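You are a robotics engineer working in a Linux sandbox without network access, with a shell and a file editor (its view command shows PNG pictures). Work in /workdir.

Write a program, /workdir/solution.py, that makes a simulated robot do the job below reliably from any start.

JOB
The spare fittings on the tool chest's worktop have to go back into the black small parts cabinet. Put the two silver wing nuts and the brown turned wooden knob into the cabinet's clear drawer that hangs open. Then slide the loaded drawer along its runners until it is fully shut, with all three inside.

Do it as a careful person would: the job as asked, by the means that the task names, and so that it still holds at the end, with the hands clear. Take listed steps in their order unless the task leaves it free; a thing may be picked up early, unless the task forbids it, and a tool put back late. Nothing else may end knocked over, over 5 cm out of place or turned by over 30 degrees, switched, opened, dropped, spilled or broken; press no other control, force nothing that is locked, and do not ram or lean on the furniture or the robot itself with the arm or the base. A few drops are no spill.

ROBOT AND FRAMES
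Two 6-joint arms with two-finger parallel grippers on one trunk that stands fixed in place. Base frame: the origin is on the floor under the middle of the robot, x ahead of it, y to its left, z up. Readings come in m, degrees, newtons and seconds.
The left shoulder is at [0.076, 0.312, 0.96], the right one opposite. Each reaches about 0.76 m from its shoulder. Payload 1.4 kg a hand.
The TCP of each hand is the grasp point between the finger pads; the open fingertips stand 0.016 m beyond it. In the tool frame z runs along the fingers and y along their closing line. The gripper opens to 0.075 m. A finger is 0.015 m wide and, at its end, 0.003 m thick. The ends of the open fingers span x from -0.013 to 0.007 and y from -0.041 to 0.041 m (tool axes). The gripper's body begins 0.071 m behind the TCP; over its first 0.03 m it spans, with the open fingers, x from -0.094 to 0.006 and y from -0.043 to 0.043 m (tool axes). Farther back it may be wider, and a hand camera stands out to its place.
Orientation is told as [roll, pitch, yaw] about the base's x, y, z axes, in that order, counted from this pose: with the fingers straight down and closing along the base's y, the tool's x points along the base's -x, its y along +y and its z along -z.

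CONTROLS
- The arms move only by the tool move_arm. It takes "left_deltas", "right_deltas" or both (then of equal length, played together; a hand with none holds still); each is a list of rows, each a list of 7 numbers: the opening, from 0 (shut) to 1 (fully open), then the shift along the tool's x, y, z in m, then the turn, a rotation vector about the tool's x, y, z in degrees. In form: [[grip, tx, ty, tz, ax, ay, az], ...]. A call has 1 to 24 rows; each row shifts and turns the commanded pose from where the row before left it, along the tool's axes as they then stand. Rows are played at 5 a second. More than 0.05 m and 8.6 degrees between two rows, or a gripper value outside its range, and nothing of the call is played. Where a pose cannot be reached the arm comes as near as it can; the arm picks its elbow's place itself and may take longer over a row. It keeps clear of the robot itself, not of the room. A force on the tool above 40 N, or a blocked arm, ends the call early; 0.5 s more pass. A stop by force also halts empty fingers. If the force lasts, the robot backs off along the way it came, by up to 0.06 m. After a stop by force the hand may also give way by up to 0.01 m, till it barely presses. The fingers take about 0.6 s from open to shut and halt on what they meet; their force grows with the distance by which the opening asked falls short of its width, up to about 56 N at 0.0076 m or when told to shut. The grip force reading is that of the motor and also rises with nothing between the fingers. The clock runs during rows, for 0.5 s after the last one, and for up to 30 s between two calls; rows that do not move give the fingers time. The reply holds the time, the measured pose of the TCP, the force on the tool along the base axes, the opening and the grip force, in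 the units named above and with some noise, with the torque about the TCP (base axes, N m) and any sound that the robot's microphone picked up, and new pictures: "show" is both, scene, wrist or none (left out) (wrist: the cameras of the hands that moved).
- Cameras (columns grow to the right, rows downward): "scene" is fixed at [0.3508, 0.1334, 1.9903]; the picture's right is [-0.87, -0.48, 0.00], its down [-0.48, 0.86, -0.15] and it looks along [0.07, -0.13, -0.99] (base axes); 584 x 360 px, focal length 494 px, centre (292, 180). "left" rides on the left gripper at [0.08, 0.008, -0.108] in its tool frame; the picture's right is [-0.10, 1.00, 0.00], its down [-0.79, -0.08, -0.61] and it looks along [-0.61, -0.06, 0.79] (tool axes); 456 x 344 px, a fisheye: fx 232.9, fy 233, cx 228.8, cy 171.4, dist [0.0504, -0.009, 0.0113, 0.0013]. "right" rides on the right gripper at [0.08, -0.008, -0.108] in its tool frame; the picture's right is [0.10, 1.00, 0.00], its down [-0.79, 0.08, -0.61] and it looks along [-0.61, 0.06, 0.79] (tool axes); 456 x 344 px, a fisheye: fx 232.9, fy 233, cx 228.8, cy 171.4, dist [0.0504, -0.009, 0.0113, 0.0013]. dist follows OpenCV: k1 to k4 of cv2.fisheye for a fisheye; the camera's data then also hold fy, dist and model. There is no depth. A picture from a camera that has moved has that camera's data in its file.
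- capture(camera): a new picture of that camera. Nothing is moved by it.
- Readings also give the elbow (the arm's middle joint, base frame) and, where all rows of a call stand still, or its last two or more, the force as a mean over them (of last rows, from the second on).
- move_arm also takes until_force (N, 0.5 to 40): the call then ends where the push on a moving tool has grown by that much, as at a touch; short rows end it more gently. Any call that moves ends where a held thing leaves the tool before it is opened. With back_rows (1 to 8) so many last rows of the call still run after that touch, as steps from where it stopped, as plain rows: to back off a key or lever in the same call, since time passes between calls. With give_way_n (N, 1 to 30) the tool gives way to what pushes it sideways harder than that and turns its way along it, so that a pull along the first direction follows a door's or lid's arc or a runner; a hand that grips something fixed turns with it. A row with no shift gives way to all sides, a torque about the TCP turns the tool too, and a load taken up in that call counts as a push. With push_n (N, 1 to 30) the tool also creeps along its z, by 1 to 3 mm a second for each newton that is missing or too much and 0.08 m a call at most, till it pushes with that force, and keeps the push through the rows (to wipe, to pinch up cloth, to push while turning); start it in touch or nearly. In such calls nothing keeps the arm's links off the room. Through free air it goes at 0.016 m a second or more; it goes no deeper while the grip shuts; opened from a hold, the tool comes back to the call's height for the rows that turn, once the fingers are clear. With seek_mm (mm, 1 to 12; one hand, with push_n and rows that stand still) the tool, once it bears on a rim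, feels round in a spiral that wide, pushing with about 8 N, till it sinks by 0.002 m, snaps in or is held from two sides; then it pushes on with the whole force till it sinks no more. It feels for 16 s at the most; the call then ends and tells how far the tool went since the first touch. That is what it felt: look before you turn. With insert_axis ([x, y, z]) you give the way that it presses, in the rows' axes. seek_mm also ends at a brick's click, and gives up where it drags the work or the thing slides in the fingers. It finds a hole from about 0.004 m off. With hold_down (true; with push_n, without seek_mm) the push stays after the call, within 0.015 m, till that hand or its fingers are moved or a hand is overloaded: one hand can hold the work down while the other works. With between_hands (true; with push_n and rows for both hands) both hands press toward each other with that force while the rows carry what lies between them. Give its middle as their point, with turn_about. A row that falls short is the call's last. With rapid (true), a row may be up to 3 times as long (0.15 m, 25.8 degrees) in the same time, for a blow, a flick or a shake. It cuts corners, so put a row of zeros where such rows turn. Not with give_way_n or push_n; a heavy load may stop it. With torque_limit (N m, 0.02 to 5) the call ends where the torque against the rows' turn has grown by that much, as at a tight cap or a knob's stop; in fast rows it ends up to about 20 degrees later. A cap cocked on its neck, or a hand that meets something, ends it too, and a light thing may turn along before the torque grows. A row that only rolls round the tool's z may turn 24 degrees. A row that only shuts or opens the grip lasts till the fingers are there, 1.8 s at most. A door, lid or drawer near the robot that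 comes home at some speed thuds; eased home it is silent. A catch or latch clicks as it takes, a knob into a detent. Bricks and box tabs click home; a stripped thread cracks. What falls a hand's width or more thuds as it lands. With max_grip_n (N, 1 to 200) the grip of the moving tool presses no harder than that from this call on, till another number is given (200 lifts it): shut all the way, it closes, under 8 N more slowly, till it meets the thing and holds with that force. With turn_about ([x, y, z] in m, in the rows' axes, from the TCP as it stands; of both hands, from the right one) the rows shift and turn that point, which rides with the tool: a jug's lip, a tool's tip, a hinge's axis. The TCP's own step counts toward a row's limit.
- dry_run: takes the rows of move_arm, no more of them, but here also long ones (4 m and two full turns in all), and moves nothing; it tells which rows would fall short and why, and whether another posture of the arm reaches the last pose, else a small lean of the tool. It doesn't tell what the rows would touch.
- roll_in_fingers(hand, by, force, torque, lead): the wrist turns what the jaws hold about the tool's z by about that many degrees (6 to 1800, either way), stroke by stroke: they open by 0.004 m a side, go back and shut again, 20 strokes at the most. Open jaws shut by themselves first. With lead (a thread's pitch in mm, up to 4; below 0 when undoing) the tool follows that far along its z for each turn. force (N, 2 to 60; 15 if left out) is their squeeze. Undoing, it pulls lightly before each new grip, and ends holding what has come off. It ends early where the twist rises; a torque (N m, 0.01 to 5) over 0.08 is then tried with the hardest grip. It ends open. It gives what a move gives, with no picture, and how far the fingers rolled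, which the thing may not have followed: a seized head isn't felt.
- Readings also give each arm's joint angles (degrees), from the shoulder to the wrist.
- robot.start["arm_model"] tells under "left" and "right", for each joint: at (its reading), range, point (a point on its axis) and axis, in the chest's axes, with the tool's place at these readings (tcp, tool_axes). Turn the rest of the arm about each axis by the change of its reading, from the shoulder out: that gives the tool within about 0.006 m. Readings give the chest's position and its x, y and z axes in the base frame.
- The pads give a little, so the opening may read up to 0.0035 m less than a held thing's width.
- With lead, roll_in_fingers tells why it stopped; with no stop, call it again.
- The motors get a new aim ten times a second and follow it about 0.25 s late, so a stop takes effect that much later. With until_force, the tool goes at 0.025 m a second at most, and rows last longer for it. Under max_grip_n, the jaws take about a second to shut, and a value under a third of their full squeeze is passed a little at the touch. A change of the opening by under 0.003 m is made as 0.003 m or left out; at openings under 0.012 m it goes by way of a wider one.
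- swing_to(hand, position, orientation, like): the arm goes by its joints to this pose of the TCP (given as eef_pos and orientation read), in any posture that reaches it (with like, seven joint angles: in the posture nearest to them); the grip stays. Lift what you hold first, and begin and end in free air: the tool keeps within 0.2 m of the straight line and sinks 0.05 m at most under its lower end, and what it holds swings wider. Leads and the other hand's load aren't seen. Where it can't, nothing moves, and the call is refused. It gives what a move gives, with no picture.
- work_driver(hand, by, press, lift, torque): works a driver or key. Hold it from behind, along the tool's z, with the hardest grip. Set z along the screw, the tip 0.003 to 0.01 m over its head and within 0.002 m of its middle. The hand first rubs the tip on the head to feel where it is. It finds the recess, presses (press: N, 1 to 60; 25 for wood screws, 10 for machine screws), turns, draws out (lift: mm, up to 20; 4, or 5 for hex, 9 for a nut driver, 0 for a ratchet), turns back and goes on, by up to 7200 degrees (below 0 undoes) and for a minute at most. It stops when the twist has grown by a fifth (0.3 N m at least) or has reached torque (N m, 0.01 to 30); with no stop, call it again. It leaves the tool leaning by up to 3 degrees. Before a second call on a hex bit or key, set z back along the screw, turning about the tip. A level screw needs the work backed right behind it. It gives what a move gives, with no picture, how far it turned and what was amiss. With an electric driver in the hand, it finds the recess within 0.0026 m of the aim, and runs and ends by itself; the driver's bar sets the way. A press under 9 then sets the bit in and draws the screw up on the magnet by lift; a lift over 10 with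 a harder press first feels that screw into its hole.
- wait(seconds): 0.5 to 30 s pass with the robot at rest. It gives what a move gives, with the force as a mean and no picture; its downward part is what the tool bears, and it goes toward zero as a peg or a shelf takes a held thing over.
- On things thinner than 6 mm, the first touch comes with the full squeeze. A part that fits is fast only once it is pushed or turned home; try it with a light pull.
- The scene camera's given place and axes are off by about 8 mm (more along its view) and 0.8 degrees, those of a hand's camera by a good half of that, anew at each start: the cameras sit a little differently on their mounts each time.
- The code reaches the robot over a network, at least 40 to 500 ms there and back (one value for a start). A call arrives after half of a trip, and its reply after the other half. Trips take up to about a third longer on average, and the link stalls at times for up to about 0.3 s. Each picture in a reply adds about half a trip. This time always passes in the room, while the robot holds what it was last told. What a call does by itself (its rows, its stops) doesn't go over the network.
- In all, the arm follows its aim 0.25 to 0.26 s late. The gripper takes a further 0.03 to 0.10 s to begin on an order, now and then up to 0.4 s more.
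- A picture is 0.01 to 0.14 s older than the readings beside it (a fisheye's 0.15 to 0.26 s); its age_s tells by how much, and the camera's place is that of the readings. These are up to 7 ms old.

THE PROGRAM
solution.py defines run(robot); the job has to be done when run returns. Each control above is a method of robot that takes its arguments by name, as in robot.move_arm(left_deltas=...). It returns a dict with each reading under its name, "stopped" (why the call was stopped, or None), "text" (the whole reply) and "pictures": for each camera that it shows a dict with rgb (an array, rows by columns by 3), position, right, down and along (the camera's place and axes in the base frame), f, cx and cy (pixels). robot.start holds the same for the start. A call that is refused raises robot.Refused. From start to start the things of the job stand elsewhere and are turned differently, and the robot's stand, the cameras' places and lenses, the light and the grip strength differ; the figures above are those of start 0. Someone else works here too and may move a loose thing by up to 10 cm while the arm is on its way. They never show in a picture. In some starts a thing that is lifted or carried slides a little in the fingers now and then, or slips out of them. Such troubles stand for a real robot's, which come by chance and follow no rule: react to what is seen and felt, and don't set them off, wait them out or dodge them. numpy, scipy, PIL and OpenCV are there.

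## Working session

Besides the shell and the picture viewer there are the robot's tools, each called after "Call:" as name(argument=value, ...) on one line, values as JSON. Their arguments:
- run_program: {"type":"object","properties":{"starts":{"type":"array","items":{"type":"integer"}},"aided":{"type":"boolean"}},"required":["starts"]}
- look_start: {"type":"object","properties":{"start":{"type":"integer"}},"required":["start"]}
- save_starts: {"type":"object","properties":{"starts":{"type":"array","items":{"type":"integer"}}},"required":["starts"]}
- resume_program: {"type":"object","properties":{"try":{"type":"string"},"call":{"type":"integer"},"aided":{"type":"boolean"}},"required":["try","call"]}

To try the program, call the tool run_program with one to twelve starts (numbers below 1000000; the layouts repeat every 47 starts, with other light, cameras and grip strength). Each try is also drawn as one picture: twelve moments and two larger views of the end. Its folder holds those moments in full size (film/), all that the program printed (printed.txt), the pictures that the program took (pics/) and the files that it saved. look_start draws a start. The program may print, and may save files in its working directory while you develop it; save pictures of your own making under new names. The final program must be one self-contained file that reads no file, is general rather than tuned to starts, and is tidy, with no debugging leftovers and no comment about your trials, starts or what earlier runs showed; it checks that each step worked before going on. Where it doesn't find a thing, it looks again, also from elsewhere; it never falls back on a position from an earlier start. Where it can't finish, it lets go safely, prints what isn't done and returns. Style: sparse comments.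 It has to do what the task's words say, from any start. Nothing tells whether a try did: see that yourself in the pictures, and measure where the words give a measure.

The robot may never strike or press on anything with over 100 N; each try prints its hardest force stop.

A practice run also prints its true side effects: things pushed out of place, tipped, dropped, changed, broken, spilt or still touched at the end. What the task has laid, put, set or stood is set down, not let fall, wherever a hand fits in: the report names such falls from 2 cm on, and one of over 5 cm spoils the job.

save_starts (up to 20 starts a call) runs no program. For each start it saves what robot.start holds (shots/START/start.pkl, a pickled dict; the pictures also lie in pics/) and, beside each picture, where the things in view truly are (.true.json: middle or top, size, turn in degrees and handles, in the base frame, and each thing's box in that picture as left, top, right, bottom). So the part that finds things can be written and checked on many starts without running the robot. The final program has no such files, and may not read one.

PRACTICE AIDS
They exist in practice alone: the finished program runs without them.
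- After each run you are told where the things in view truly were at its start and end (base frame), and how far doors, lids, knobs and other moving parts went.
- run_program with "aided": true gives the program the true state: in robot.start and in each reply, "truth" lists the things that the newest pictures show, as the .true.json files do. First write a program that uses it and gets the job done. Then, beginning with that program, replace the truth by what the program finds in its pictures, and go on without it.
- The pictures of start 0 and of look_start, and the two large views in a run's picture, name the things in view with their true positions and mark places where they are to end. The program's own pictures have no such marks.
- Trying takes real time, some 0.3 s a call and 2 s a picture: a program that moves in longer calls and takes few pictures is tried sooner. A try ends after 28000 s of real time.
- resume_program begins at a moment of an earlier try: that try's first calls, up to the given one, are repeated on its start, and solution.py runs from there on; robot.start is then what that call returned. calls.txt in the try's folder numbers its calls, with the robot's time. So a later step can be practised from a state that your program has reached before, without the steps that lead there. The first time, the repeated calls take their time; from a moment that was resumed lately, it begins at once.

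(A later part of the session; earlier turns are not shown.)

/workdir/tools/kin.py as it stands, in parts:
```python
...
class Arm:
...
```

```bash
cd /workdir; mkdir -p dev; cat > dev/lib0.py <<'E'
import numpy as np, pickle, time
import cv2
from scipy.spatial.transform import Rotation as Rot
np.set_printoptions(precision=4,suppress=True,linewidth=200)
R0=np.diag([-1.,1,-1])
def rpy2R(o): return Rot.from_euler('xyz',o,degrees=True).as_matrix()@R0
def R2rpy(R): return Rot.from_matrix(R@R0).as_euler('xyz',degrees=True)
def rv(v): return Rot.from_rotvec(np.radians(v)).as_matrix()
def vr(R): return np.degrees(Rot.from_matrix(R).as_rotvec())
def ori(az,tilt,roll):
    return rv([0,0,az])@rv([0,-tilt,0])@R0@rv([0,0,roll])
L1,L2,LW,LT,OFF=0.264,0.2523,0.0739,0.1664,0.044
def ik(side,p,R):
    sg=1 if side=='left' else -1
    C=p-OFF*R[:,0]-LT*R[:,2]-np.array([0.06,0.3*sg,0.96])
    az=np.arctan2(C[1],C[0]); e=np.array([np.cos(az),np.sin(az),0]); n=np.array([-e[1],e[0],0])
    z=R[:,2]; ph=np.arctan2(z[2],z@e); yaw=np.arcsin(z@n)
    b=-np.sin(ph)*e+np.array([0,0,np.cos(ph)])
    roll=np.arctan2(np.cross(-b,R[:,0])@z,-b@R[:,0])
    r=np.hypot(C[0],C[1])-0.02-LW*np.cos(ph); h=C[2]-LW*np.sin(ph)
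    D=np.hypot(r,h); c=(D*D-L1*L1-L2*L2)/(2*L1*L2)
    bend=np.arccos(np.clip(c,-1,1)); up=np.arctan2(h,r)+np.arctan2(L2*np.sin(bend),L1+L2*np.cos(bend))
    q=np.degrees([-sg*az,np.pi/2-up,bend,up-bend-ph,sg*yaw,-sg*roll])+np.array([0,0,13.77,-13.77,90,0])
    return q,D
LO=np.array([-148,-88,2,-88,2,-118]);HI=np.array([173,118,175,88,178,118])
def fk(side,q):
    sg=1 if side=='left' else -1
    q=np.radians(np.asarray(q,float)-np.array([0,0,13.77,-13.77,90,0]))
    az=-sg*q[0];up=np.pi/2-q[1];fo=up-q[2];ph=fo-q[3];yaw=sg*q[4];roll=-sg*q[5]
    e=np.array([np.cos(az),np.sin(az),0]); n=np.array([-e[1],e[0],0]);k=np.array([0,0,1.])
    d=lambda a:np.cos(a)*e+np.sin(a)*k
    C=np.array([0.06,0.3*sg,0.96])+0.02*e+L1*d(up)+L2*d(fo)+LW*d(ph)
    z=np.cos(yaw)*d(ph)+np.sin(yaw)*n; x0=-d(ph+np.pi/2)
    x=np.cos(roll)*x0+np.sin(roll)*np.cross(z,x0)
    R=np.c_[x,np.cross(z,x),z]
    return C+OFF*x+LT*z,R
class Hand:
    def __init__(s,robot,side,log):
        s.robot=robot;s.side=side;s.log=log;s.take(robot.start);s.cp,s.cR=s.p.copy(),s.R.copy();s.grip=1.
    def take(s,r):
        s.r=r;s.p=np.array(r[s.side+'_eef_pos']);s.R=rpy2R(r[s.side+'_orientation']);s.q=np.array(r[s.side+'_joint angles'])[[0,1,3,4,5,6]]
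        s.F=np.array(r[s.side+'_force']);s.gap=r[s.side+'_finger_gap']
    def play(s,poses,tag='',**kw):
        r=None
        for i in range(0,len(poses),24):
            rows=[]
            for p,R,*g in poses[i:i+24]:
                if g: s.grip=g[0]
                rows.append([s.grip,*map(float,s.cR.T@(p-s.cp)),*map(float,vr(s.cR.T@R))]);s.cp,s.cR=p,R
            k=dict(kw)
            if i+24<len(poses): k.pop('show',None)
            r=s.robot.move_arm(**{s.side+'_deltas':rows},**k);s.take(r)
            if r['stopped']: break
        print(tag,s.side,'t',r['time_s'],'p',s.p,'err',(s.p-s.cp)*1000,'rot',np.round(vr(s.R@s.cR.T),1),'F',s.F,'gap',s.gap,'q',s.q,'STOP' if r['stopped'] else '',r['stopped'] or '')
        s.log.append((tag,s.side,s.cp,s.cR,dict(r)))
        return r
    def line(s,p,R=None,step=0.03,turn=7,hold=2,**kw):
        p=np.array(p,float);R=s.cR if R is None else R
        w=vr(R@s.cR.T);n=int(max(1,np.ceil(np.linalg.norm(p-s.cp)/step),np.ceil(np.linalg.norm(w)/turn)))
        return s.play([(s.cp+(p-s.cp)*k/n,rv(w*k/n)@s.cR) for k in range(1,n+1)]+[(p,R)]*hold,**kw)
    def joint(s,p,R,step=0.035,turn=7,hold=2,**kw):
        p=np.array(p,float)
        qa,_=ik(s.side,s.cp,s.cR);qb,D=ik(s.side,p,R)
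        assert D<0.5163 and (qb>LO).all() and (qb<HI).all(),(qb,D)
        for n in range(1,100):
            P=[fk(s.side,qa+(qb-qa)*k/n) for k in range(n+1)]
            if all(np.linalg.norm(a[0]-b[0])<step and np.linalg.norm(vr(a[1].T@b[1]))<turn for a,b in zip(P,P[1:])): break
        return s.play(P[1:]+[(p,R)]*hold,**kw)
    def set(s,g,n=4,**kw):
        return s.play([(s.cp,s.cR,g)]*n,**kw)
E
cat > tools/t1.py <<'E'
import sys;sys.path.insert(0,'dev');sys.path.insert(0,'tools')
from lib0 import *
import kin
d=pickle.load(open('shots/3/start.pkl','rb'))
for side in ['left','right']:
    a=kin.Arm(d,side)
    for _ in range(4):
        q=np.random.uniform([-40,0,20,-60,40,-110],[40,80,130,60,140,110])
        p,R=a.fk(q);p2,R2=fk(side,q);print(p-p2,vr(R@R2.T),ik(side,p,R)[0]-q)
for roll in [0,60,90,115]:
  for z in [0.885,0.92,0.96,1.02]:
    out=[]
    for r in [0.3,0.4,0.45,0.5,0.55,0.6,0.62,0.64,0.66,0.68,0.70,0.72]:
        for t in range(0,91):
            q,D=ik('right',np.array([0.06+r,-0.3,z]),ori(0,t,roll))
            if D<0.512 and q[3]<86: break
        out.append(f'{r}:{t}')
    print(roll,z,*out)
E
python3 tools/t1.py
```

```text
[-0.0003  0.0002 -0.0001] [ 0.0063  0.0041 -0.0011] [-0.0174 -0.0171  0.0857 -0.0465  0.0028 -0.0255]
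[-0.0002  0.0001 -0.    ] [ 0.0021  0.0062 -0.0044] [-0.0376 -0.0064  0.0238 -0.0345  0.0293 -0.0369]
[-0.0002  0.     -0.0002] [-0.0051  0.0037  0.0007] [-0.0047 -0.2824  0.5459 -0.2571  0.0005  0.0068]
[-0.0003  0.0003 -0.0002] [0.0047 0.0052 0.0008] [-0.0315 -0.0064  0.0627 -0.0265 -0.0101 -0.0383]
[-0.0003  0.0001 -0.0001] [-0.0018 -0.0017 -0.0065] [ 0.0116 -0.0419  0.1013 -0.0451  0.0004  0.0243]
[-0.0002  0.0001 -0.0001] [ 0.002  -0.0013 -0.0073] [ 0.0161 -0.0582  0.1418 -0.0909  0.016  -0.0179]
[-0.0002 -0.     -0.0002] [-0.0024 -0.0003 -0.0088] [ 0.0014  0.0176  0.0433 -0.0633  0.0096  0.0048]
[-0.0002 -0.     -0.0002] [-0.001   0.0004 -0.0062] [ 0.0096  0.0293  0.0128 -0.0441  0.0139  0.0079]
0 0.885 0.3:0 0.4:0 0.45:0 0.5:10 0.55:22 0.6:33 0.62:37 0.64:42 0.66:47 0.68:52 0.7:57 0.72:63
0 0.92 0.3:0 0.4:0 0.45:3 0.5:13 0.55:25 0.6:35 0.62:40 0.64:44 0.66:49 0.68:54 0.7:59 0.72:65
0 0.96 0.3:0 0.4:1 0.45:8 0.5:18 0.55:29 0.6:39 0.62:43 0.64:48 0.66:52 0.68:57 0.7:62 0.72:68
0 1.02 0.3:1 0.4:10 0.45:16 0.5:26 0.55:36 0.6:46 0.62:50 0.64:54 0.66:58 0.68:63 0.7:68 0.72:74
60 0.885 0.3:0 0.4:0 0.45:0 0.5:5 0.55:17 0.6:28 0.62:33 0.64:37 0.66:42 0.68:47 0.7:53 0.72:59
60 0.92 0.3:0 0.4:0 0.45:0 0.5:8 0.55:20 0.6:31 0.62:35 0.64:40 0.66:45 0.68:50 0.7:55 0.72:61
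60 0.96 0.3:0 0.4:0 0.45:4 0.5:13 0.55:24 0.6:34 0.62:39 0.64:43 0.66:48 0.68:53 0.7:58 0.72:64
60 1.02 0.3:0 0.4:8 0.45:13 0.5:21 0.55:31 0.6:41 0.62:45 0.64:49 0.66:54 0.68:59 0.7:64 0.72:70
90 0.885 0.3:0 0.4:0 0.45:0 0.5:0 0.55:11 0.6:23 0.62:28 0.64:32 0.66:37 0.68:42 0.7:48 0.72:54
90 0.92 0.3:0 0.4:0 0.45:0 0.5:4 0.55:14 0.6:26 0.62:30 0.64:35 0.66:40 0.68:45 0.7:50 0.72:56
90 0.96 0.3:0 0.4:0 0.45:2 0.5:8 0.55:18 0.6:29 0.62:34 0.64:38 0.66:43 0.68:48 0.7:53 0.72:59
90 1.02 0.3:0 0.4:5 0.45:10 0.5:16 0.55:26 0.6:36 0.62:40 0.64:44 0.66:49 0.68:54 0.7:59 0.72:65
115 0.885 0.3:0 0.4:0 0.45:0 0.5:0 0.55:7 0.6:18 0.62:23 0.64:28 0.66:33 0.68:38 0.7:43 0.72:50
115 0.92 0.3:0 0.4:0 0.45:0 0.5:1 0.55:10 0.6:21 0.62:26 0.64:30 0.66:35 0.68:40 0.7:45 0.72:52
115 0.96 0.3:0 0.4:0 0.45:0 0.5:5 0.55:14 0.6:25 0.62:29 0.64:34 0.66:38 0.68:43 0.7:49 0.72:54
115 1.02 0.3:0 0.4:4 0.45:8 0.5:13 0.55:21 0.6:31 0.62:35 0.64:40 0.66:44 0.68:49 0.7:54 0.72:60
```

```bash
cd /workdir; cat > dev/e1.py <<'E'
def run(robot):
    log=[]
    L,Rr=Hand(robot,'left',log),Hand(robot,'right',log)
    try:
        for h in (L,Rr): h.line(h.cp+[0,0,1.04-h.cp[2]],tag='up')
        for i in range(3): Rr.set(1,2,tag='still')
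        Rr.joint([0.42,-0.12,1.06],ori(25,20,0),tag='look',show='both')
        Rr.joint([0.52,-0.08,1.04],ori(25,35,0),tag='look',show='wrist')
        Rr.joint([0.58,-0.05,1.06],ori(25,42,90),tag='look',show='both')
        Rr.joint([0.52,-0.08,1.06],ori(25,35,0),tag='via')
        Rr.joint([0.58,-0.05,1.06],ori(25,42,-90),tag='look',show='both')
        Rr.joint([0.40,-0.08,1.0],ori(0,0,0),tag='pose')
        L.joint([0.40,0.14,1.12],ori(-90,40,0),tag='view',show='both')
        for yaw in (45,90,-45,-75):
            Rr.joint([0.40,-0.08,1.0],ori(yaw,0,0),tag='pose')
            L.set(1,2,tag='view',show='wrist')
        Rr.set(0,5,tag='shut',show='wrist');L.set(1,2,tag='view',show='wrist')
        Rr.joint([0.40,-0.08,1.0],ori(0,0,0),tag='pose');L.set(1,2,tag='view',show='wrist')
        print(L.r['text'])
    finally:
        pickle.dump(log,open('log.pkl','wb'))
E
cat dev/lib0.py dev/e1.py > solution.py
cat > tools/fake.py <<'E'
import sys,pickle,copy
sys.path.insert(0,'/workdir')
import numpy as np, os
import solution
class Fake:
    def __init__(s,n): s.start=pickle.load(open(f'/workdir/shots/{n}/start.pkl','rb'))
    def move_arm(s,**k): return dict(s.start,pictures={})
    def capture(s,**k): return s.start
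os.chdir('/tmp')
solution.run(Fake(int(sys.argv[1])))
E
python3 tools/fake.py 1 2>&1 | cut -c1-60 | tail -5
```

```text
    ~~~~~~~~^^^^^^^^^^^^^^^^^^^^^^^^^^^^^^^^^^^^^^^^
  File "/workdir/solution.py", line 64, in joint
    assert D<0.5163 and (qb>LO).all() and (qb<HI).all(),(qb,
           ^^^^^^^^^^^^^^^^^^^^^^^^^^^^^^^^^^^^^^^^^^^^
AssertionError: (array([29.8091, 45.8389, 35.4738, 98.6872, 
```

```bash
cd /workdir; sed -i 's/\[0.40,-0.08,1.0\]/[0.36,-0.12,0.96]/g; s/\[0.40,0.14,1.12\],ori(-90,40,0)/[0.36,0.10,1.07],ori(-90,40,0)/' dev/e1.py; cat dev/lib0.py dev/e1.py > solution.py; python3 tools/fake.py 1 2>&1 | cut -c1-160 | tail -5
```

```text
right_finger_force: 0.1
right_joint angles: [-0.1, 26.7, 0.0, 93.3, 59.7, 89.6, -0.3]
right_elbow: [0.1989, -0.3001, 1.1961]
chest position: [-0.0, -0.0002, 0.9599]
chest axes: [[1.0, 0.0, 0.0], [0.0, 1.0, 0.0], [0.0, 0.0, 1.0]]
```

Call:
run_program(starts=[1], aided=true)

```text
start 1: the program ran to its end; ended at 54 s after 24 calls; force stops 0; side effects: none; picture: runs/005_start1/film.png
truly, at the start (base frame, m): wing nut middle [0.399, 0.164, 0.88], turned -3.0 degrees; bottom right small parts cabinet drawer inside top [0.717, -0.009, 0.882], turned -90.0 degrees; wing nut middle [0.387, 0.0, 0.88], turned 31.0 degrees; turned wooden knob middle [0.577, -0.07, 0.889], turned -164.0 degrees; bottom right small parts cabinet drawer middle [0.716, -0.009, 0.93], slid to 0.1248 (shut 0.0, open 0.125); eraser middle [0.45, 0.263, 0.876], turned -90.0 degrees; ruler middle [0.28, 0.52, 0.851], turned 0.0 degrees; sanding block middle [0.22, 0.59, 0.865], turned -10.0 degrees; wax tin lid middle [0.42, 0.63, 0.881], turned -90.0 degrees; wax tin middle [0.42, 0.63, 0.866], turned -90.0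 degrees; top tool chest drawer middle [0.576, 0.12, 0.744], slid to 0.0 (shut 0.0, open 0.445); second tool chest drawer middle [0.576, 0.12, 0.609], slid to 0.0 (shut 0.0, open 0.445)
truly, at the end (base frame, m): wing nut middle [0.399, 0.164, 0.88], turned -3.0 degrees; bottom right small parts cabinet drawer inside top [0.717, -0.009, 0.882], turned -90.0 degrees; wing nut middle [0.387, 0.0, 0.88], turned 31.0 degrees; turned wooden knob middle [0.577, -0.07, 0.889], turned -164.0 degrees; bottom right small parts cabinet drawer middle [0.716, -0.009, 0.93], slid to 0.1248 (shut 0.0, open 0.125); eraser middle [0.45, 0.263, 0.876], turned -90.0 degrees; top tool chest drawer middle [0.576, 0.12, 0.744], slid to 0.0 (shut 0.0, open 0.445)
truly, parts that move: bottom right small parts cabinet drawer slides from 0 (shut) to 125 (open) mm: 124.8 at the start, 124.8 to 124.8 on the way, 124.8 at the end; top tool chest drawer slides from 0 (shut) to 445 (open) mm: 0 at the start, 0 to 0 on the way, 0 at the end; second tool chest drawer slides from 0 (shut) to 445 (open) mm: 0 at the start, 0 to 0 on the way, 0 at the end; top right small parts cabinet drawer slides from 0 (shut) to 125 (open) mm: 0 at the start, 0 to 0 on the way, 0 at the end; top middle small parts cabinet drawer slides from 0 (shut) to 125 (open) mm: 0 at the start, 0 to 0 on the way, 0 at the end; bottom middle small parts cabinet drawer slides from 0 (shut) to 125 (open) mm: 0 at the start, 0 to 0 on the way, 0 at the end; top left small parts cabinet drawer slides from 0 (shut) to 125 (open) mm: 0 at the start, 0 to 0 on the way, 0 at the end; bottom left small parts cabinet drawer slides from 0 (shut) to 125 (open) mm: 0 at the start, 0 to 0 on the way, 0 at the end
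.1017 1.0613] err [-2.5  1.7 -8.7] rot [0.6 0.4 0.7] F [-2.1  1.1 -1.3] gap 0.0749 q [ 23.    8.2  80.2  73.7  54.3 -60.3]  
pose right t 36.0 p [ 0.3595 -0.12    0.9264] err [ -0.5   0.  -33.6] rot [-0.2  0.1 -0.6] F [3.6 2.2 1.2] gap 0.0749 q [ 36.8  23.6  88.3  68.4  90.1 -52.6]  
view left t 37.1 p [0.3575 0.1015 1.0614] err [-2.5  1.5 -8.6] rot [0.6 0.4 0.7] F [-1.5  1.  -1.4] gap 0.0749 q [ 23.    8.2  80.2  73.6  54.3 -60.3]  
pose right t 42.2 p [ 0.3585 -0.1181  0.9259] err [ -1.5   1.9 -34.1] rot [-0.4  0.2  0.8] F [2.3 1.8 0.5] gap 0.0749 q [24.7 21.1 91.7 67.5 90.2 68.9]  
view left t 43.2 p [0.3578 0.1015 1.0615] err [-2.2  1.5 -8.5] rot [0.5 0.3 0.5] F [-1.8  0.3 -2.1] gap 0.0749 q [ 23.    8.2  80.2  73.6  54.3 -60.4]  
pose right t 45.2 p [ 0.3592 -0.1191  0.9263] err [ -0.8   0.9 -33.7] rot [-0.3  0.2  0.8] F [ 0.4  0.8 -1. ] gap 0.0749 q [24.1 16.3 98.2 65.8 90.1 98.3]  
view left t 46.2 p [0.3579 0.1014 1.0616] err [-2.1  1.4 -8.4] rot [0.5 0.3 0.5] F [-3.6  1.  -1.7] gap 0.0749 q [ 23.    8.2  80.1  73.6  54.3 -60.4]  
shut right t 48.3 p [ 0.3588 -0.1193  0.9268] err [ -1.2   0.7 -33.2] rot [-0.2  0.1  0.8] F [1.5 0.8 0.4] gap 0.0 q [24.1 16.1 98.2 65.9 90.1 98.3]  
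view left t 49.3 p [0.3579 0.1013 1.0617] err [-2.1  1.3 -8.3] rot [0.5 0.2 0.6] F [-2.3  0.5 -2.6] gap 0.0749 q [ 23.    8.2  80.1  73.6  54.3 -60.4]  
pose right t 52.5 p [ 0.3584 -0.1203  0.9301] err [ -1.6  -0.3 -29.9] rot [ 0.1 -0.5 -0.5] F [-3.1 -2.1 -0.4] gap 0.0 q [27.7 25.6 84.4 69.6 90.2 28.2]  
view left t 53.5 p [0.3578 0.1012 1.0618] err [-2.2  1.2 -8.2] rot [0.5 0.2 0.6] F [-2.2  0.9 -1.4] gap 0.0749 q [ 23.    8.2  80.1  73.6  54.3 -60.4]  
time_s: 53.5
left_eef_pos: [0.3578, 0.1012, 1.0618]
left_orientation: [-0.3, -39.5, -89.2]
left_force: [-2.2, 0.9, -1.4]
left_mean force: [-2.08, 0.87, -1.47]
left_torque: [0.04, 0.03, 0.04]
left_finger_gap: 0.0749
left_finger_force: 0.1
left_joint angles: [23.0, 8.2, 0.0, 80.1, 73.6, 54.3, -60.4]
left_elbow: [0.1129, 0.2769, 1.2212]
right_eef_pos: [0.3584, -0.1203, 0.9301]
right_orientation: [0.1, -0.5, -0.4]
right_force: [-3.7, -3.0, -0.4]
right_mean force: [-3.09, -2.16, -1.08]
right_torque: [0.01, 0.0, -0.04]
right_finger_gap: 0.0
right_finger_force: 44.1
right_joint angles: [27.7, 25.6, 0.0, 84.4, 69.6, 90.2, 28.2]
right_elbow: [0.1791, -0.2379, 1.1979]
left joints allow a turn about the tool's z of: [50.0, -190.0]
chest position: [-0.0, -0.0002, 0.9599]
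chest axes: [[1.0, 0.0, 0.0], [0.0, 1.0, 0.0], [0.0, 0.0, 1.0]]
```

```bash
cd /workdir/runs/005_start1; ls . pics film; cut -c1-190 printed.txt | head -16; head -5 calls.txt
```

```text
.:
calls.txt
film
film.png
log.pkl
pics
printed.txt
solution.py

film:
00_0s.png
01_5s.png
02_9s.png
03_14s.png
04_21s.png
05_30s.png
06_30s.png
07_36s.png
08_42s.png
09_48s.png
10_54s.png
11_54s.png

pics:
000_left.json
000_left.png
000_right.json
000_right.png
000_scene.json
000_scene.png
007_right.json
007_right.png
007_scene.json
007_scene.png
008_right.json
008_right.png
009_right.json
009_right.png
009_scene.json
009_scene.png
011_right.json
011_right.png
011_scene.json
011_scene.png
013_left.json
013_left.png
013_scene.json
013_scene.png
015_left.json
015_left.png
018_left.json
018_left.png
021_left.json
021_left.png
023_left.json
023_left.png
024_right.json
024_right.png
026_left.json
026_left.png
028_left.json
028_left.png
up left t 1.8 p [0.3041 0.3001 1.0335] err [-2.1  0.3 -6.5] rot [-0.  -0.2  0. ] F [-4.  -0.1 -4.1] gap 0.0749 q [ 0.2  4.2 87.9 87.5 90.3 -0.3]  
up right t 3.4 p [ 0.3971 -0.2985  1.0104] err [ -0.7   1.1 -29.6] rot [ 0.  -0.6  0.1] F [-6.3 -1.5 -3.5] gap 0.0749 q [ 0.1 24.8 67.1 87.2 89.6 -0.2]  
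still right t 4.4 p [ 0.3973 -0.2989  1.0104] err [ -0.5   0.7 -29.6] rot [ 0.  -0.7 -0. ] F [-4.6  0.  -2.1] gap 0.0749 q [ 0.  24.8 67.1 87.2 89.6 -0.2]  
still right t 5.4 p [ 0.3973 -0.2989  1.0104] err [ -0.5   0.7 -29.6] rot [ 0.  -0.7 -0. ] F [-4.5 -1.  -1.7] gap 0.0749 q [ 0.  24.8 67.1 87.2 89.6 -0.2]  
still right t 6.4 p [ 0.3974 -0.2989  1.0104] err [ -0.4   0.7 -29.6] rot [ 0.  -0.7 -0. ] F [-4.7  0.3 -2.2] gap 0.0749 q [ 0.  24.8 67.1 87.2 89.6 -0.2]  
look right t 8.5 p [ 0.4201 -0.1202  1.0257] err [  0.1  -0.2 -34.3] rot [-0.1  0.5  0. ] F [3.  2.  0.8] gap 0.0749 q [26.6 22.1 67.3 71.1 90.4  1.4]  
look right t 10.4 p [ 0.5161 -0.0764  1.0125] err [ -3.9   3.6 -27.5] rot [ 0.  -0.  -0.1] F [-5.7 -2.1 -2.9] gap 0.0749 q [26.3 31.8 60.6 52.7 90.8  1.2]  
look right t 14.1 p [ 0.5778 -0.0494  1.0347] err [ -2.2   0.6 -25.3] rot [-0.3 -0.8  0.4] F [1.3 0.9 1.2] gap 0.0749 q [20.7 33.  63.8 40.6 87.2 86.1]  
via right t 17.8 p [ 0.5194 -0.0808  1.0299] err [ -0.6  -0.8 -30.1] rot [ 0.2 -0.  -0.3] F [-4.  -2.5 -3.2] gap 0.0749 q [25.6 33.3 54.1 57.5 90.4  0.8]  
look right t 21.4 p [ 0.5788 -0.0515  1.0308] err [ -1.2  -1.5 -29.2] rot [ 0.2  0.1 -0.5] F [-2.3 -1.3 -1.5] gap 0.0749 q [ 31.2  33.9  62.8  41.4  94.3 -84.9]  
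pose right t 26.1 p [ 0.3612 -0.1183  0.9249] err [  1.2   1.7 -35.1] rot [-0.4 -0.2  0.8] F [3.2 2.2 1.2] gap 0.0749 q [28.  27.  83.5 69.5 90.4 27.2]  
view left t 30.1 p [0.3575 0.1018 1.0612] err [-2.5  1.8 -8.8] rot [0.6 0.5 0.7] F [-2.1  1.8 -1.2] gap 0.0749 q [ 23.    8.2  80.3  73.7  54.3 -60.3]  
pose right t 32.6 p [ 0.3583 -0.1209  0.9285] err [ -1.7  -0.9 -31.5] rot [ 0.   0.  -0.4] F [-2.4 -2.3 -0.8] gap 0.0749 q [ 32.5  27.1  82.7  70.3  90.  -12.2]  
view left t 33.6 p [0.3575 0.1017 1.0613] err [-2.5  1.7 -8.7] rot [0.6 0.4 0.7] F [-2.1  1.1 -1.3] gap 0.0749 q [ 23.    8.2  80.2  73.7  54.3 -60.3]  
pose right t 36.0 p [ 0.3595 -0.12    0.9264] err [ -0.5   0.  -33.6] rot [-0.2  0.1 -0.6] F [3.6 2.2 1.2] gap 0.0749 q [ 36.8  23.6  88.3  68.4  90.1 -52.6]  
view left t 37.1 p [0.3575 0.1015 1.0614] err [-2.5  1.5 -8.6] rot [0.6 0.4 0.7] F [-1.5  1.  -1.4] gap 0.0749 q [ 23.    8.2  80.2  73.6  54.3 -60.3]  
1 1.8 s move_arm
2 3.4 s move_arm
3 4.4 s move_arm
4 5.4 s move_arm
5 6.4 s move_arm
```

View /workdir/runs/005_start1/film.png

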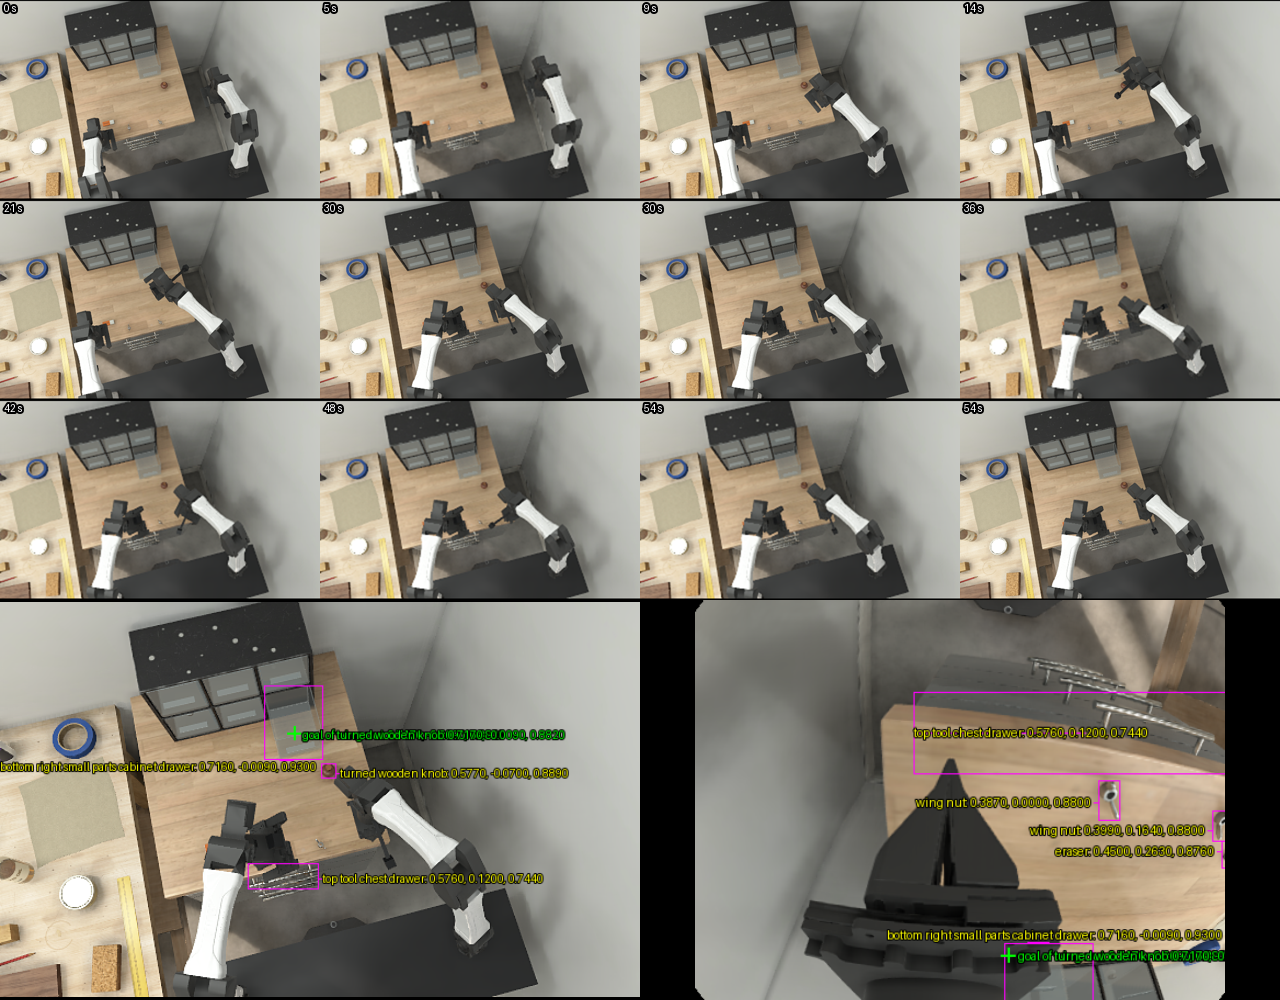

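```bash
cd /workdir; cat > tools/mont.py <<'E'
import sys,cv2,numpy as np,os
out,cols,sc=sys.argv[1],int(sys.argv[2]),float(sys.argv[3])
ims=[]
for f in sys.argv[4:]:
    im=cv2.resize(cv2.imread(f),None,fx=sc,fy=sc,interpolation=cv2.INTER_CUBIC if sc>1 else cv2.INTER_AREA)
    cv2.putText(im,os.path.basename(f)[:-4],(5,18),0,0.55,(0,0,255),2);ims.append(im)
H=max(i.shape[0] for i in ims);W=max(i.shape[1] for i in ims)
ims=[cv2.copyMakeBorder(i,0,H-i.shape[0],0,W-i.shape[1],0) for i in ims]
while len(ims)%cols: ims.append(np.zeros_like(ims[0]))
cv2.imwrite(out,np.vstack([np.hstack(ims[i:i+cols]) for i in range(0,len(ims),cols)]))
E
P=runs/005_start1/pics; python3 tools/mont.py v/a.png 2 1.7 $P/007_right.png $P/008_right.png $P/009_right.png $P/011_right.png;  python3 tools/mont.py v/b.png 3 1.3 $P/0{13,15,18,21,23,26}_left.png
```

```text
(no output)
```

View /workdir/v/a.png

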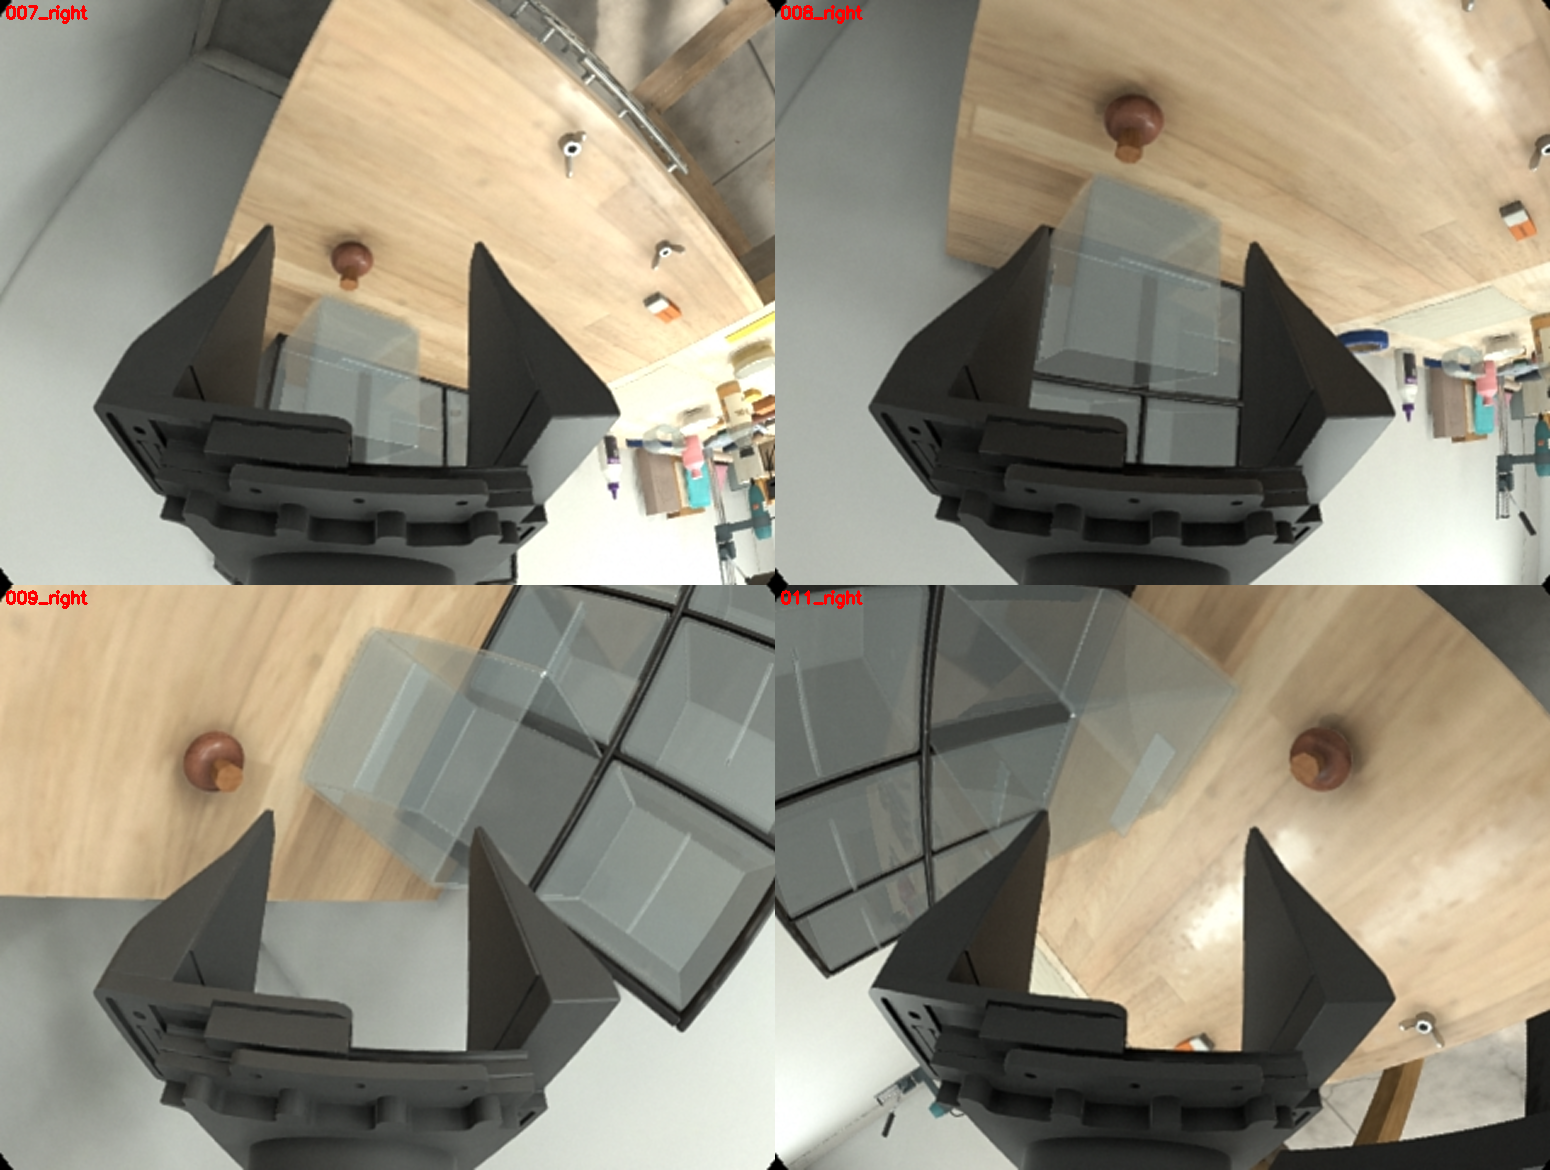

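View /workdir/v/b.png

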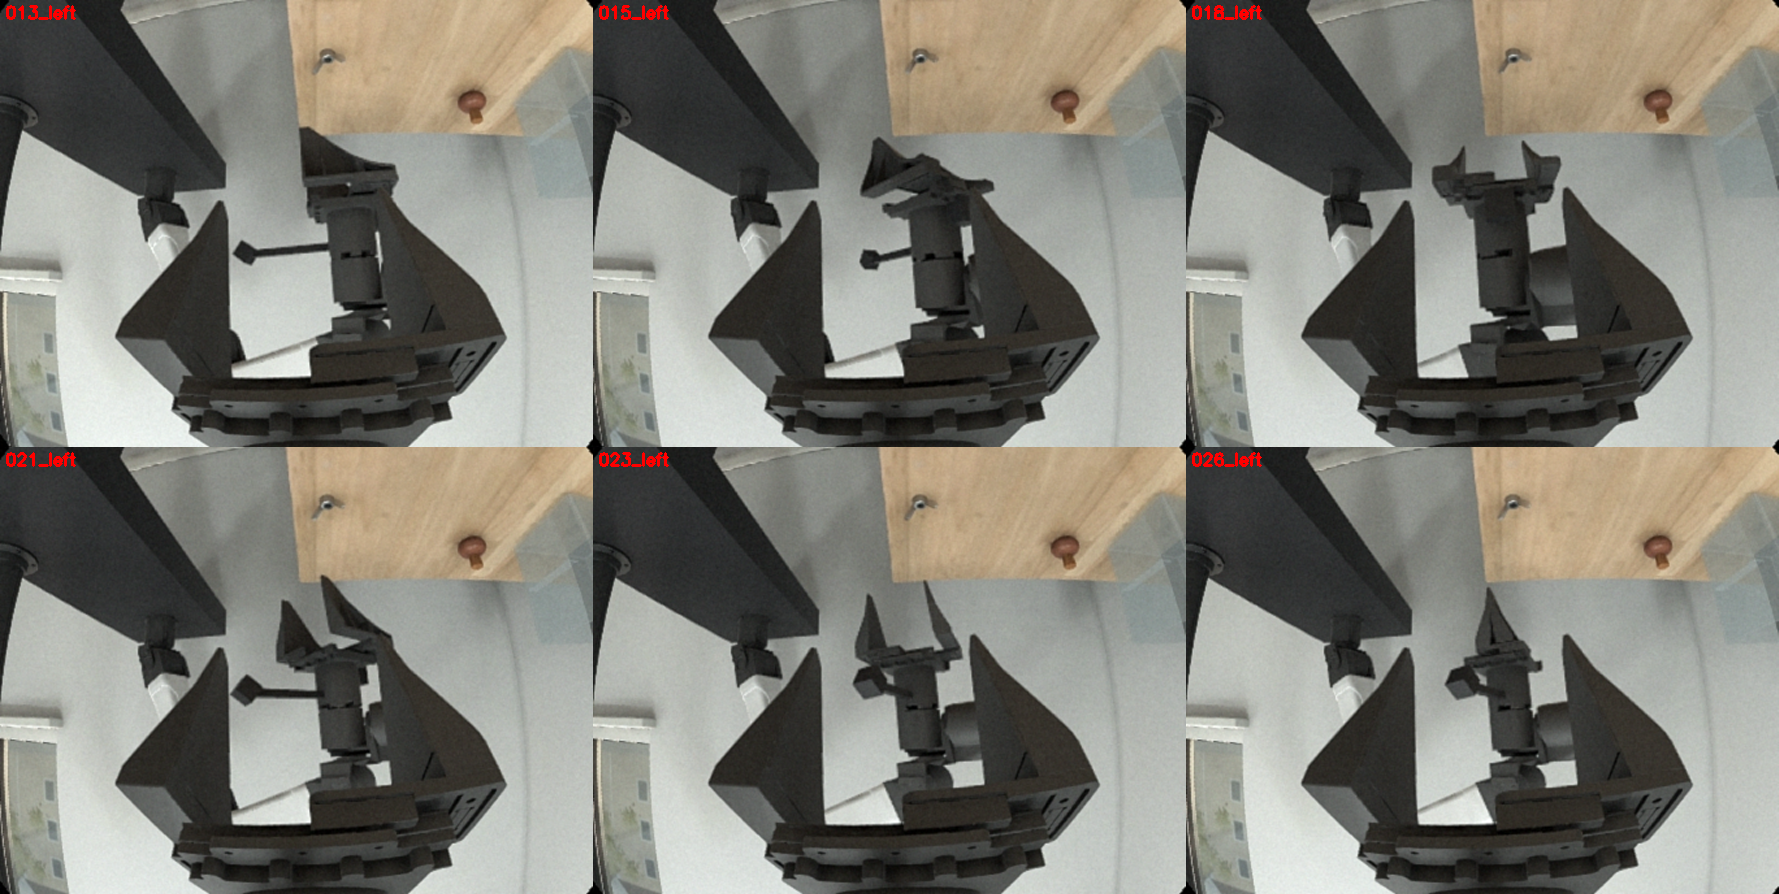

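```bash
cd /workdir; cat > tools/common.py <<'E'
import pickle,json,numpy as np,cv2
np.set_printoptions(precision=4,suppress=True,linewidth=200)
def load(s):
    d=pickle.load(open(f'/workdir/shots/{s}/start.pkl','rb'))
    t=json.load(open(f'/workdir/shots/{s}/pics/000_scene.true.json'))['things']
    D=np.array([x for x in t if 'inside' in x['name']][0]['top']);
    return d,t,D
def proj(c,P):
    P=np.asarray(P,float)-c['position']
    x,y,z=P@c['right'],P@c['down'],P@c['along']
    if c.get('model')=='fisheye':
        r=np.hypot(x,y);t=np.arctan2(r,z);k=c['dist']
        td=t*(1+k[0]*t**2+k[1]*t**4+k[2]*t**6+k[3]*t**8)/np.maximum(r,1e-9)
        return np.stack([c['cx']+c['f']*x*td,c['cy']+c['fy']*y*td],-1)
    return np.stack([c['cx']+c['f']*x/z,c['cy']+c['f']*y/z],-1)
def warp(c,P):
    uv=(proj(c,P)-0.5).astype(np.float32)
    im=cv2.remap(c['rgb'],uv[...,0],uv[...,1],cv2.INTER_CUBIC)
    h,w=c['rgb'].shape[:2]
    ok=(uv[...,0]>0)&(uv[...,0]<w-1)&(uv[...,1]>0)&(uv[...,1]<h-1)
    return im,ok
E
cat > tools/avg.py <<'E'
import sys;sys.path.insert(0,'tools')
from common import *
data=[load(s) for s in range(60)]
def avg(f):
    acc=0;n=0
    for d,t,D in data:
        im,ok=warp(d['pictures']['scene'],f(D))
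        acc=acc+im*ok[...,None].astype(float);n=n+ok
    return (acc/np.maximum(n,1)[...,None]).astype(np.uint8)[:,:,::-1].copy()
res=0.00125
xs=np.arange(0.3,-0.45,-res);ys=np.arange(0.5,-0.25,-res)
X,Y=np.meshgrid(xs,ys,indexing='ij')
out=[]
def grid(im,a0,b0):
    for k in range(0,im.shape[0],40):
        cv2.line(im,(0,k),(8,k),(0,0,255),1);cv2.putText(im,f'{a0-k*res:.2f}',(10,k+4),0,0.35,(0,0,255))
    for k in range(0,im.shape[1],40):
        cv2.line(im,(k,0),(k,8),(0,0,255),1);cv2.putText(im,f'{b0-k*res:.2f}',(k-12,20),0,0.35,(0,0,255))
    return im
for z in [0.87,0.98,1.095]:
    out.append(grid(avg(lambda D:np.stack([X+D[0],Y+D[1],X*0+z],-1)),0.3,0.5))
o2=[]
zs=np.arange(1.2,0.8,-res);Z,Y2=np.meshgrid(zs,ys,indexing='ij')
for x in [0.05,-0.075,-0.088]:
    o2.append(grid(avg(lambda D:np.stack([Z*0+x+D[0],Y2+D[1],Z],-1)),1.2,0.5))
cv2.imwrite('v/a.png',np.vstack([np.hstack(out),np.hstack(o2)]))
E
python3 tools/avg.py
```

```text
(no output)
```

View /workdir/v/a.png

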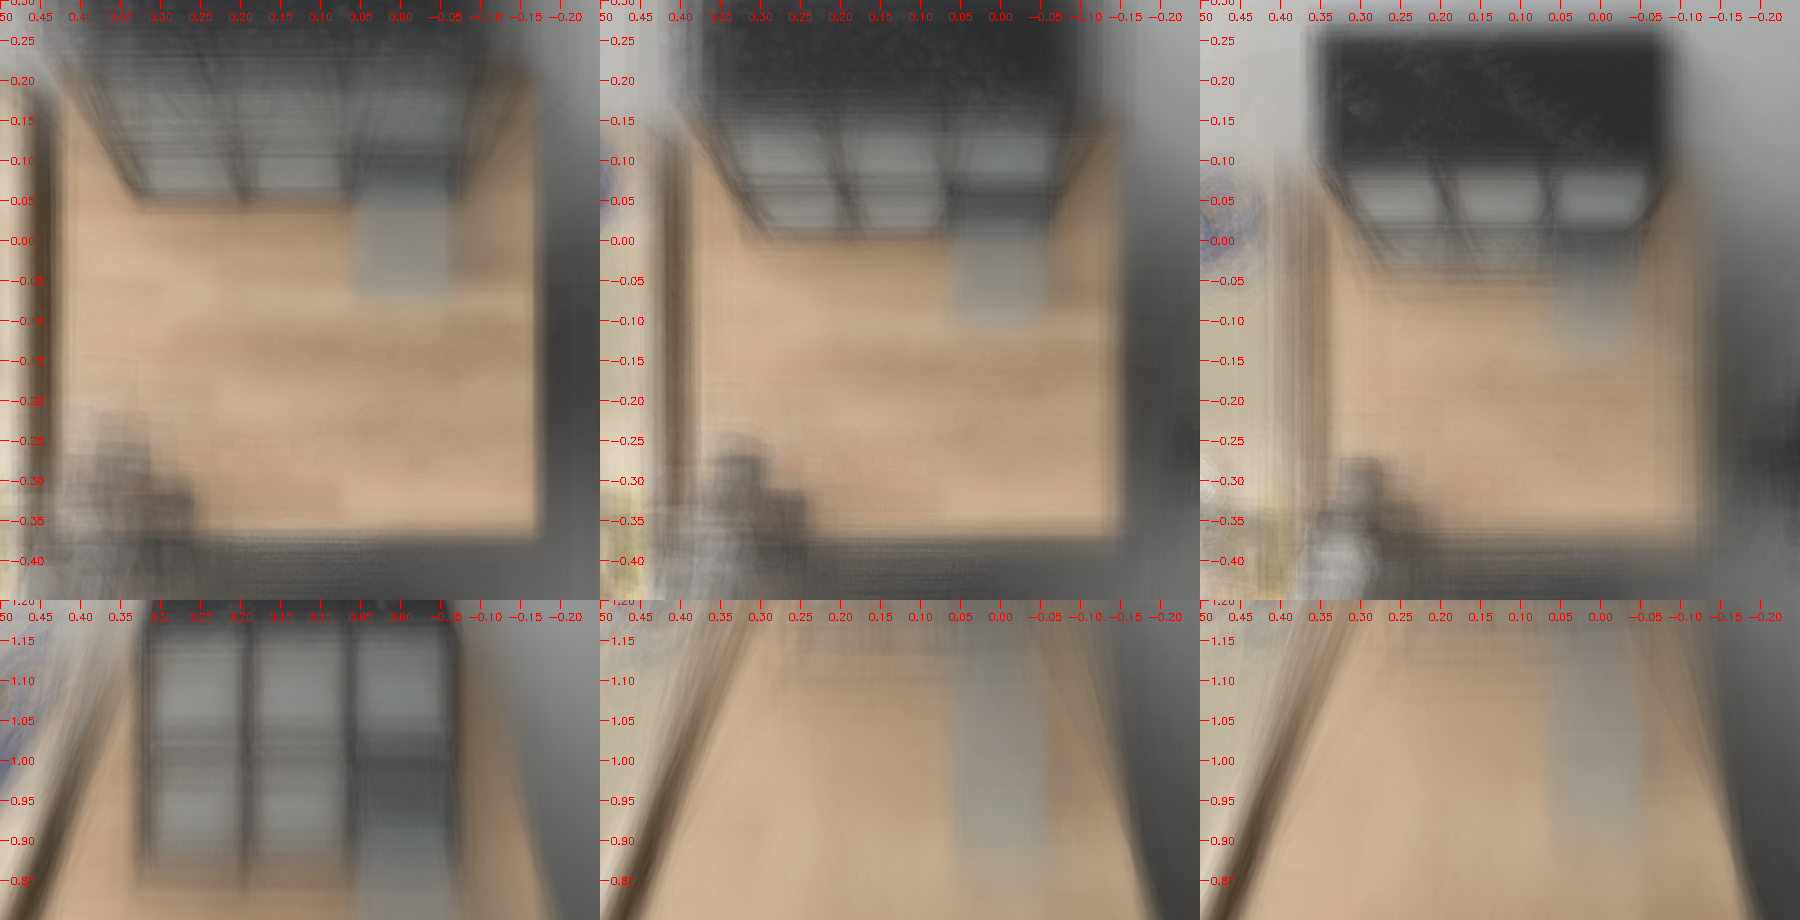

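```bash
cd /workdir; cat > tools/zoom.py <<'E'
import sys,cv2,numpy as np
f,out,sc=sys.argv[1],sys.argv[2],float(sys.argv[3])
im=cv2.imread(f);x0,y0,x1,y1=(map(int,sys.argv[4:8]) if len(sys.argv)>4 else (0,0,im.shape[1],im.shape[0]))
im=im[y0:y1,x0:x1].astype(np.float32)
im=im+1.2*(im-cv2.GaussianBlur(im,(0,0),6))
im=cv2.resize(np.clip(im,0,255).astype(np.uint8),None,fx=sc,fy=sc,interpolation=cv2.INTER_CUBIC)
cv2.imwrite(out,im)
E
P=runs/005_start1/pics; python3 tools/zoom.py $P/009_right.png v/a.png 4 100 0 456 280;  python3 tools/zoom.py $P/008_right.png v/b.png 5 80 40 300 280
```

```text
(no output)
```

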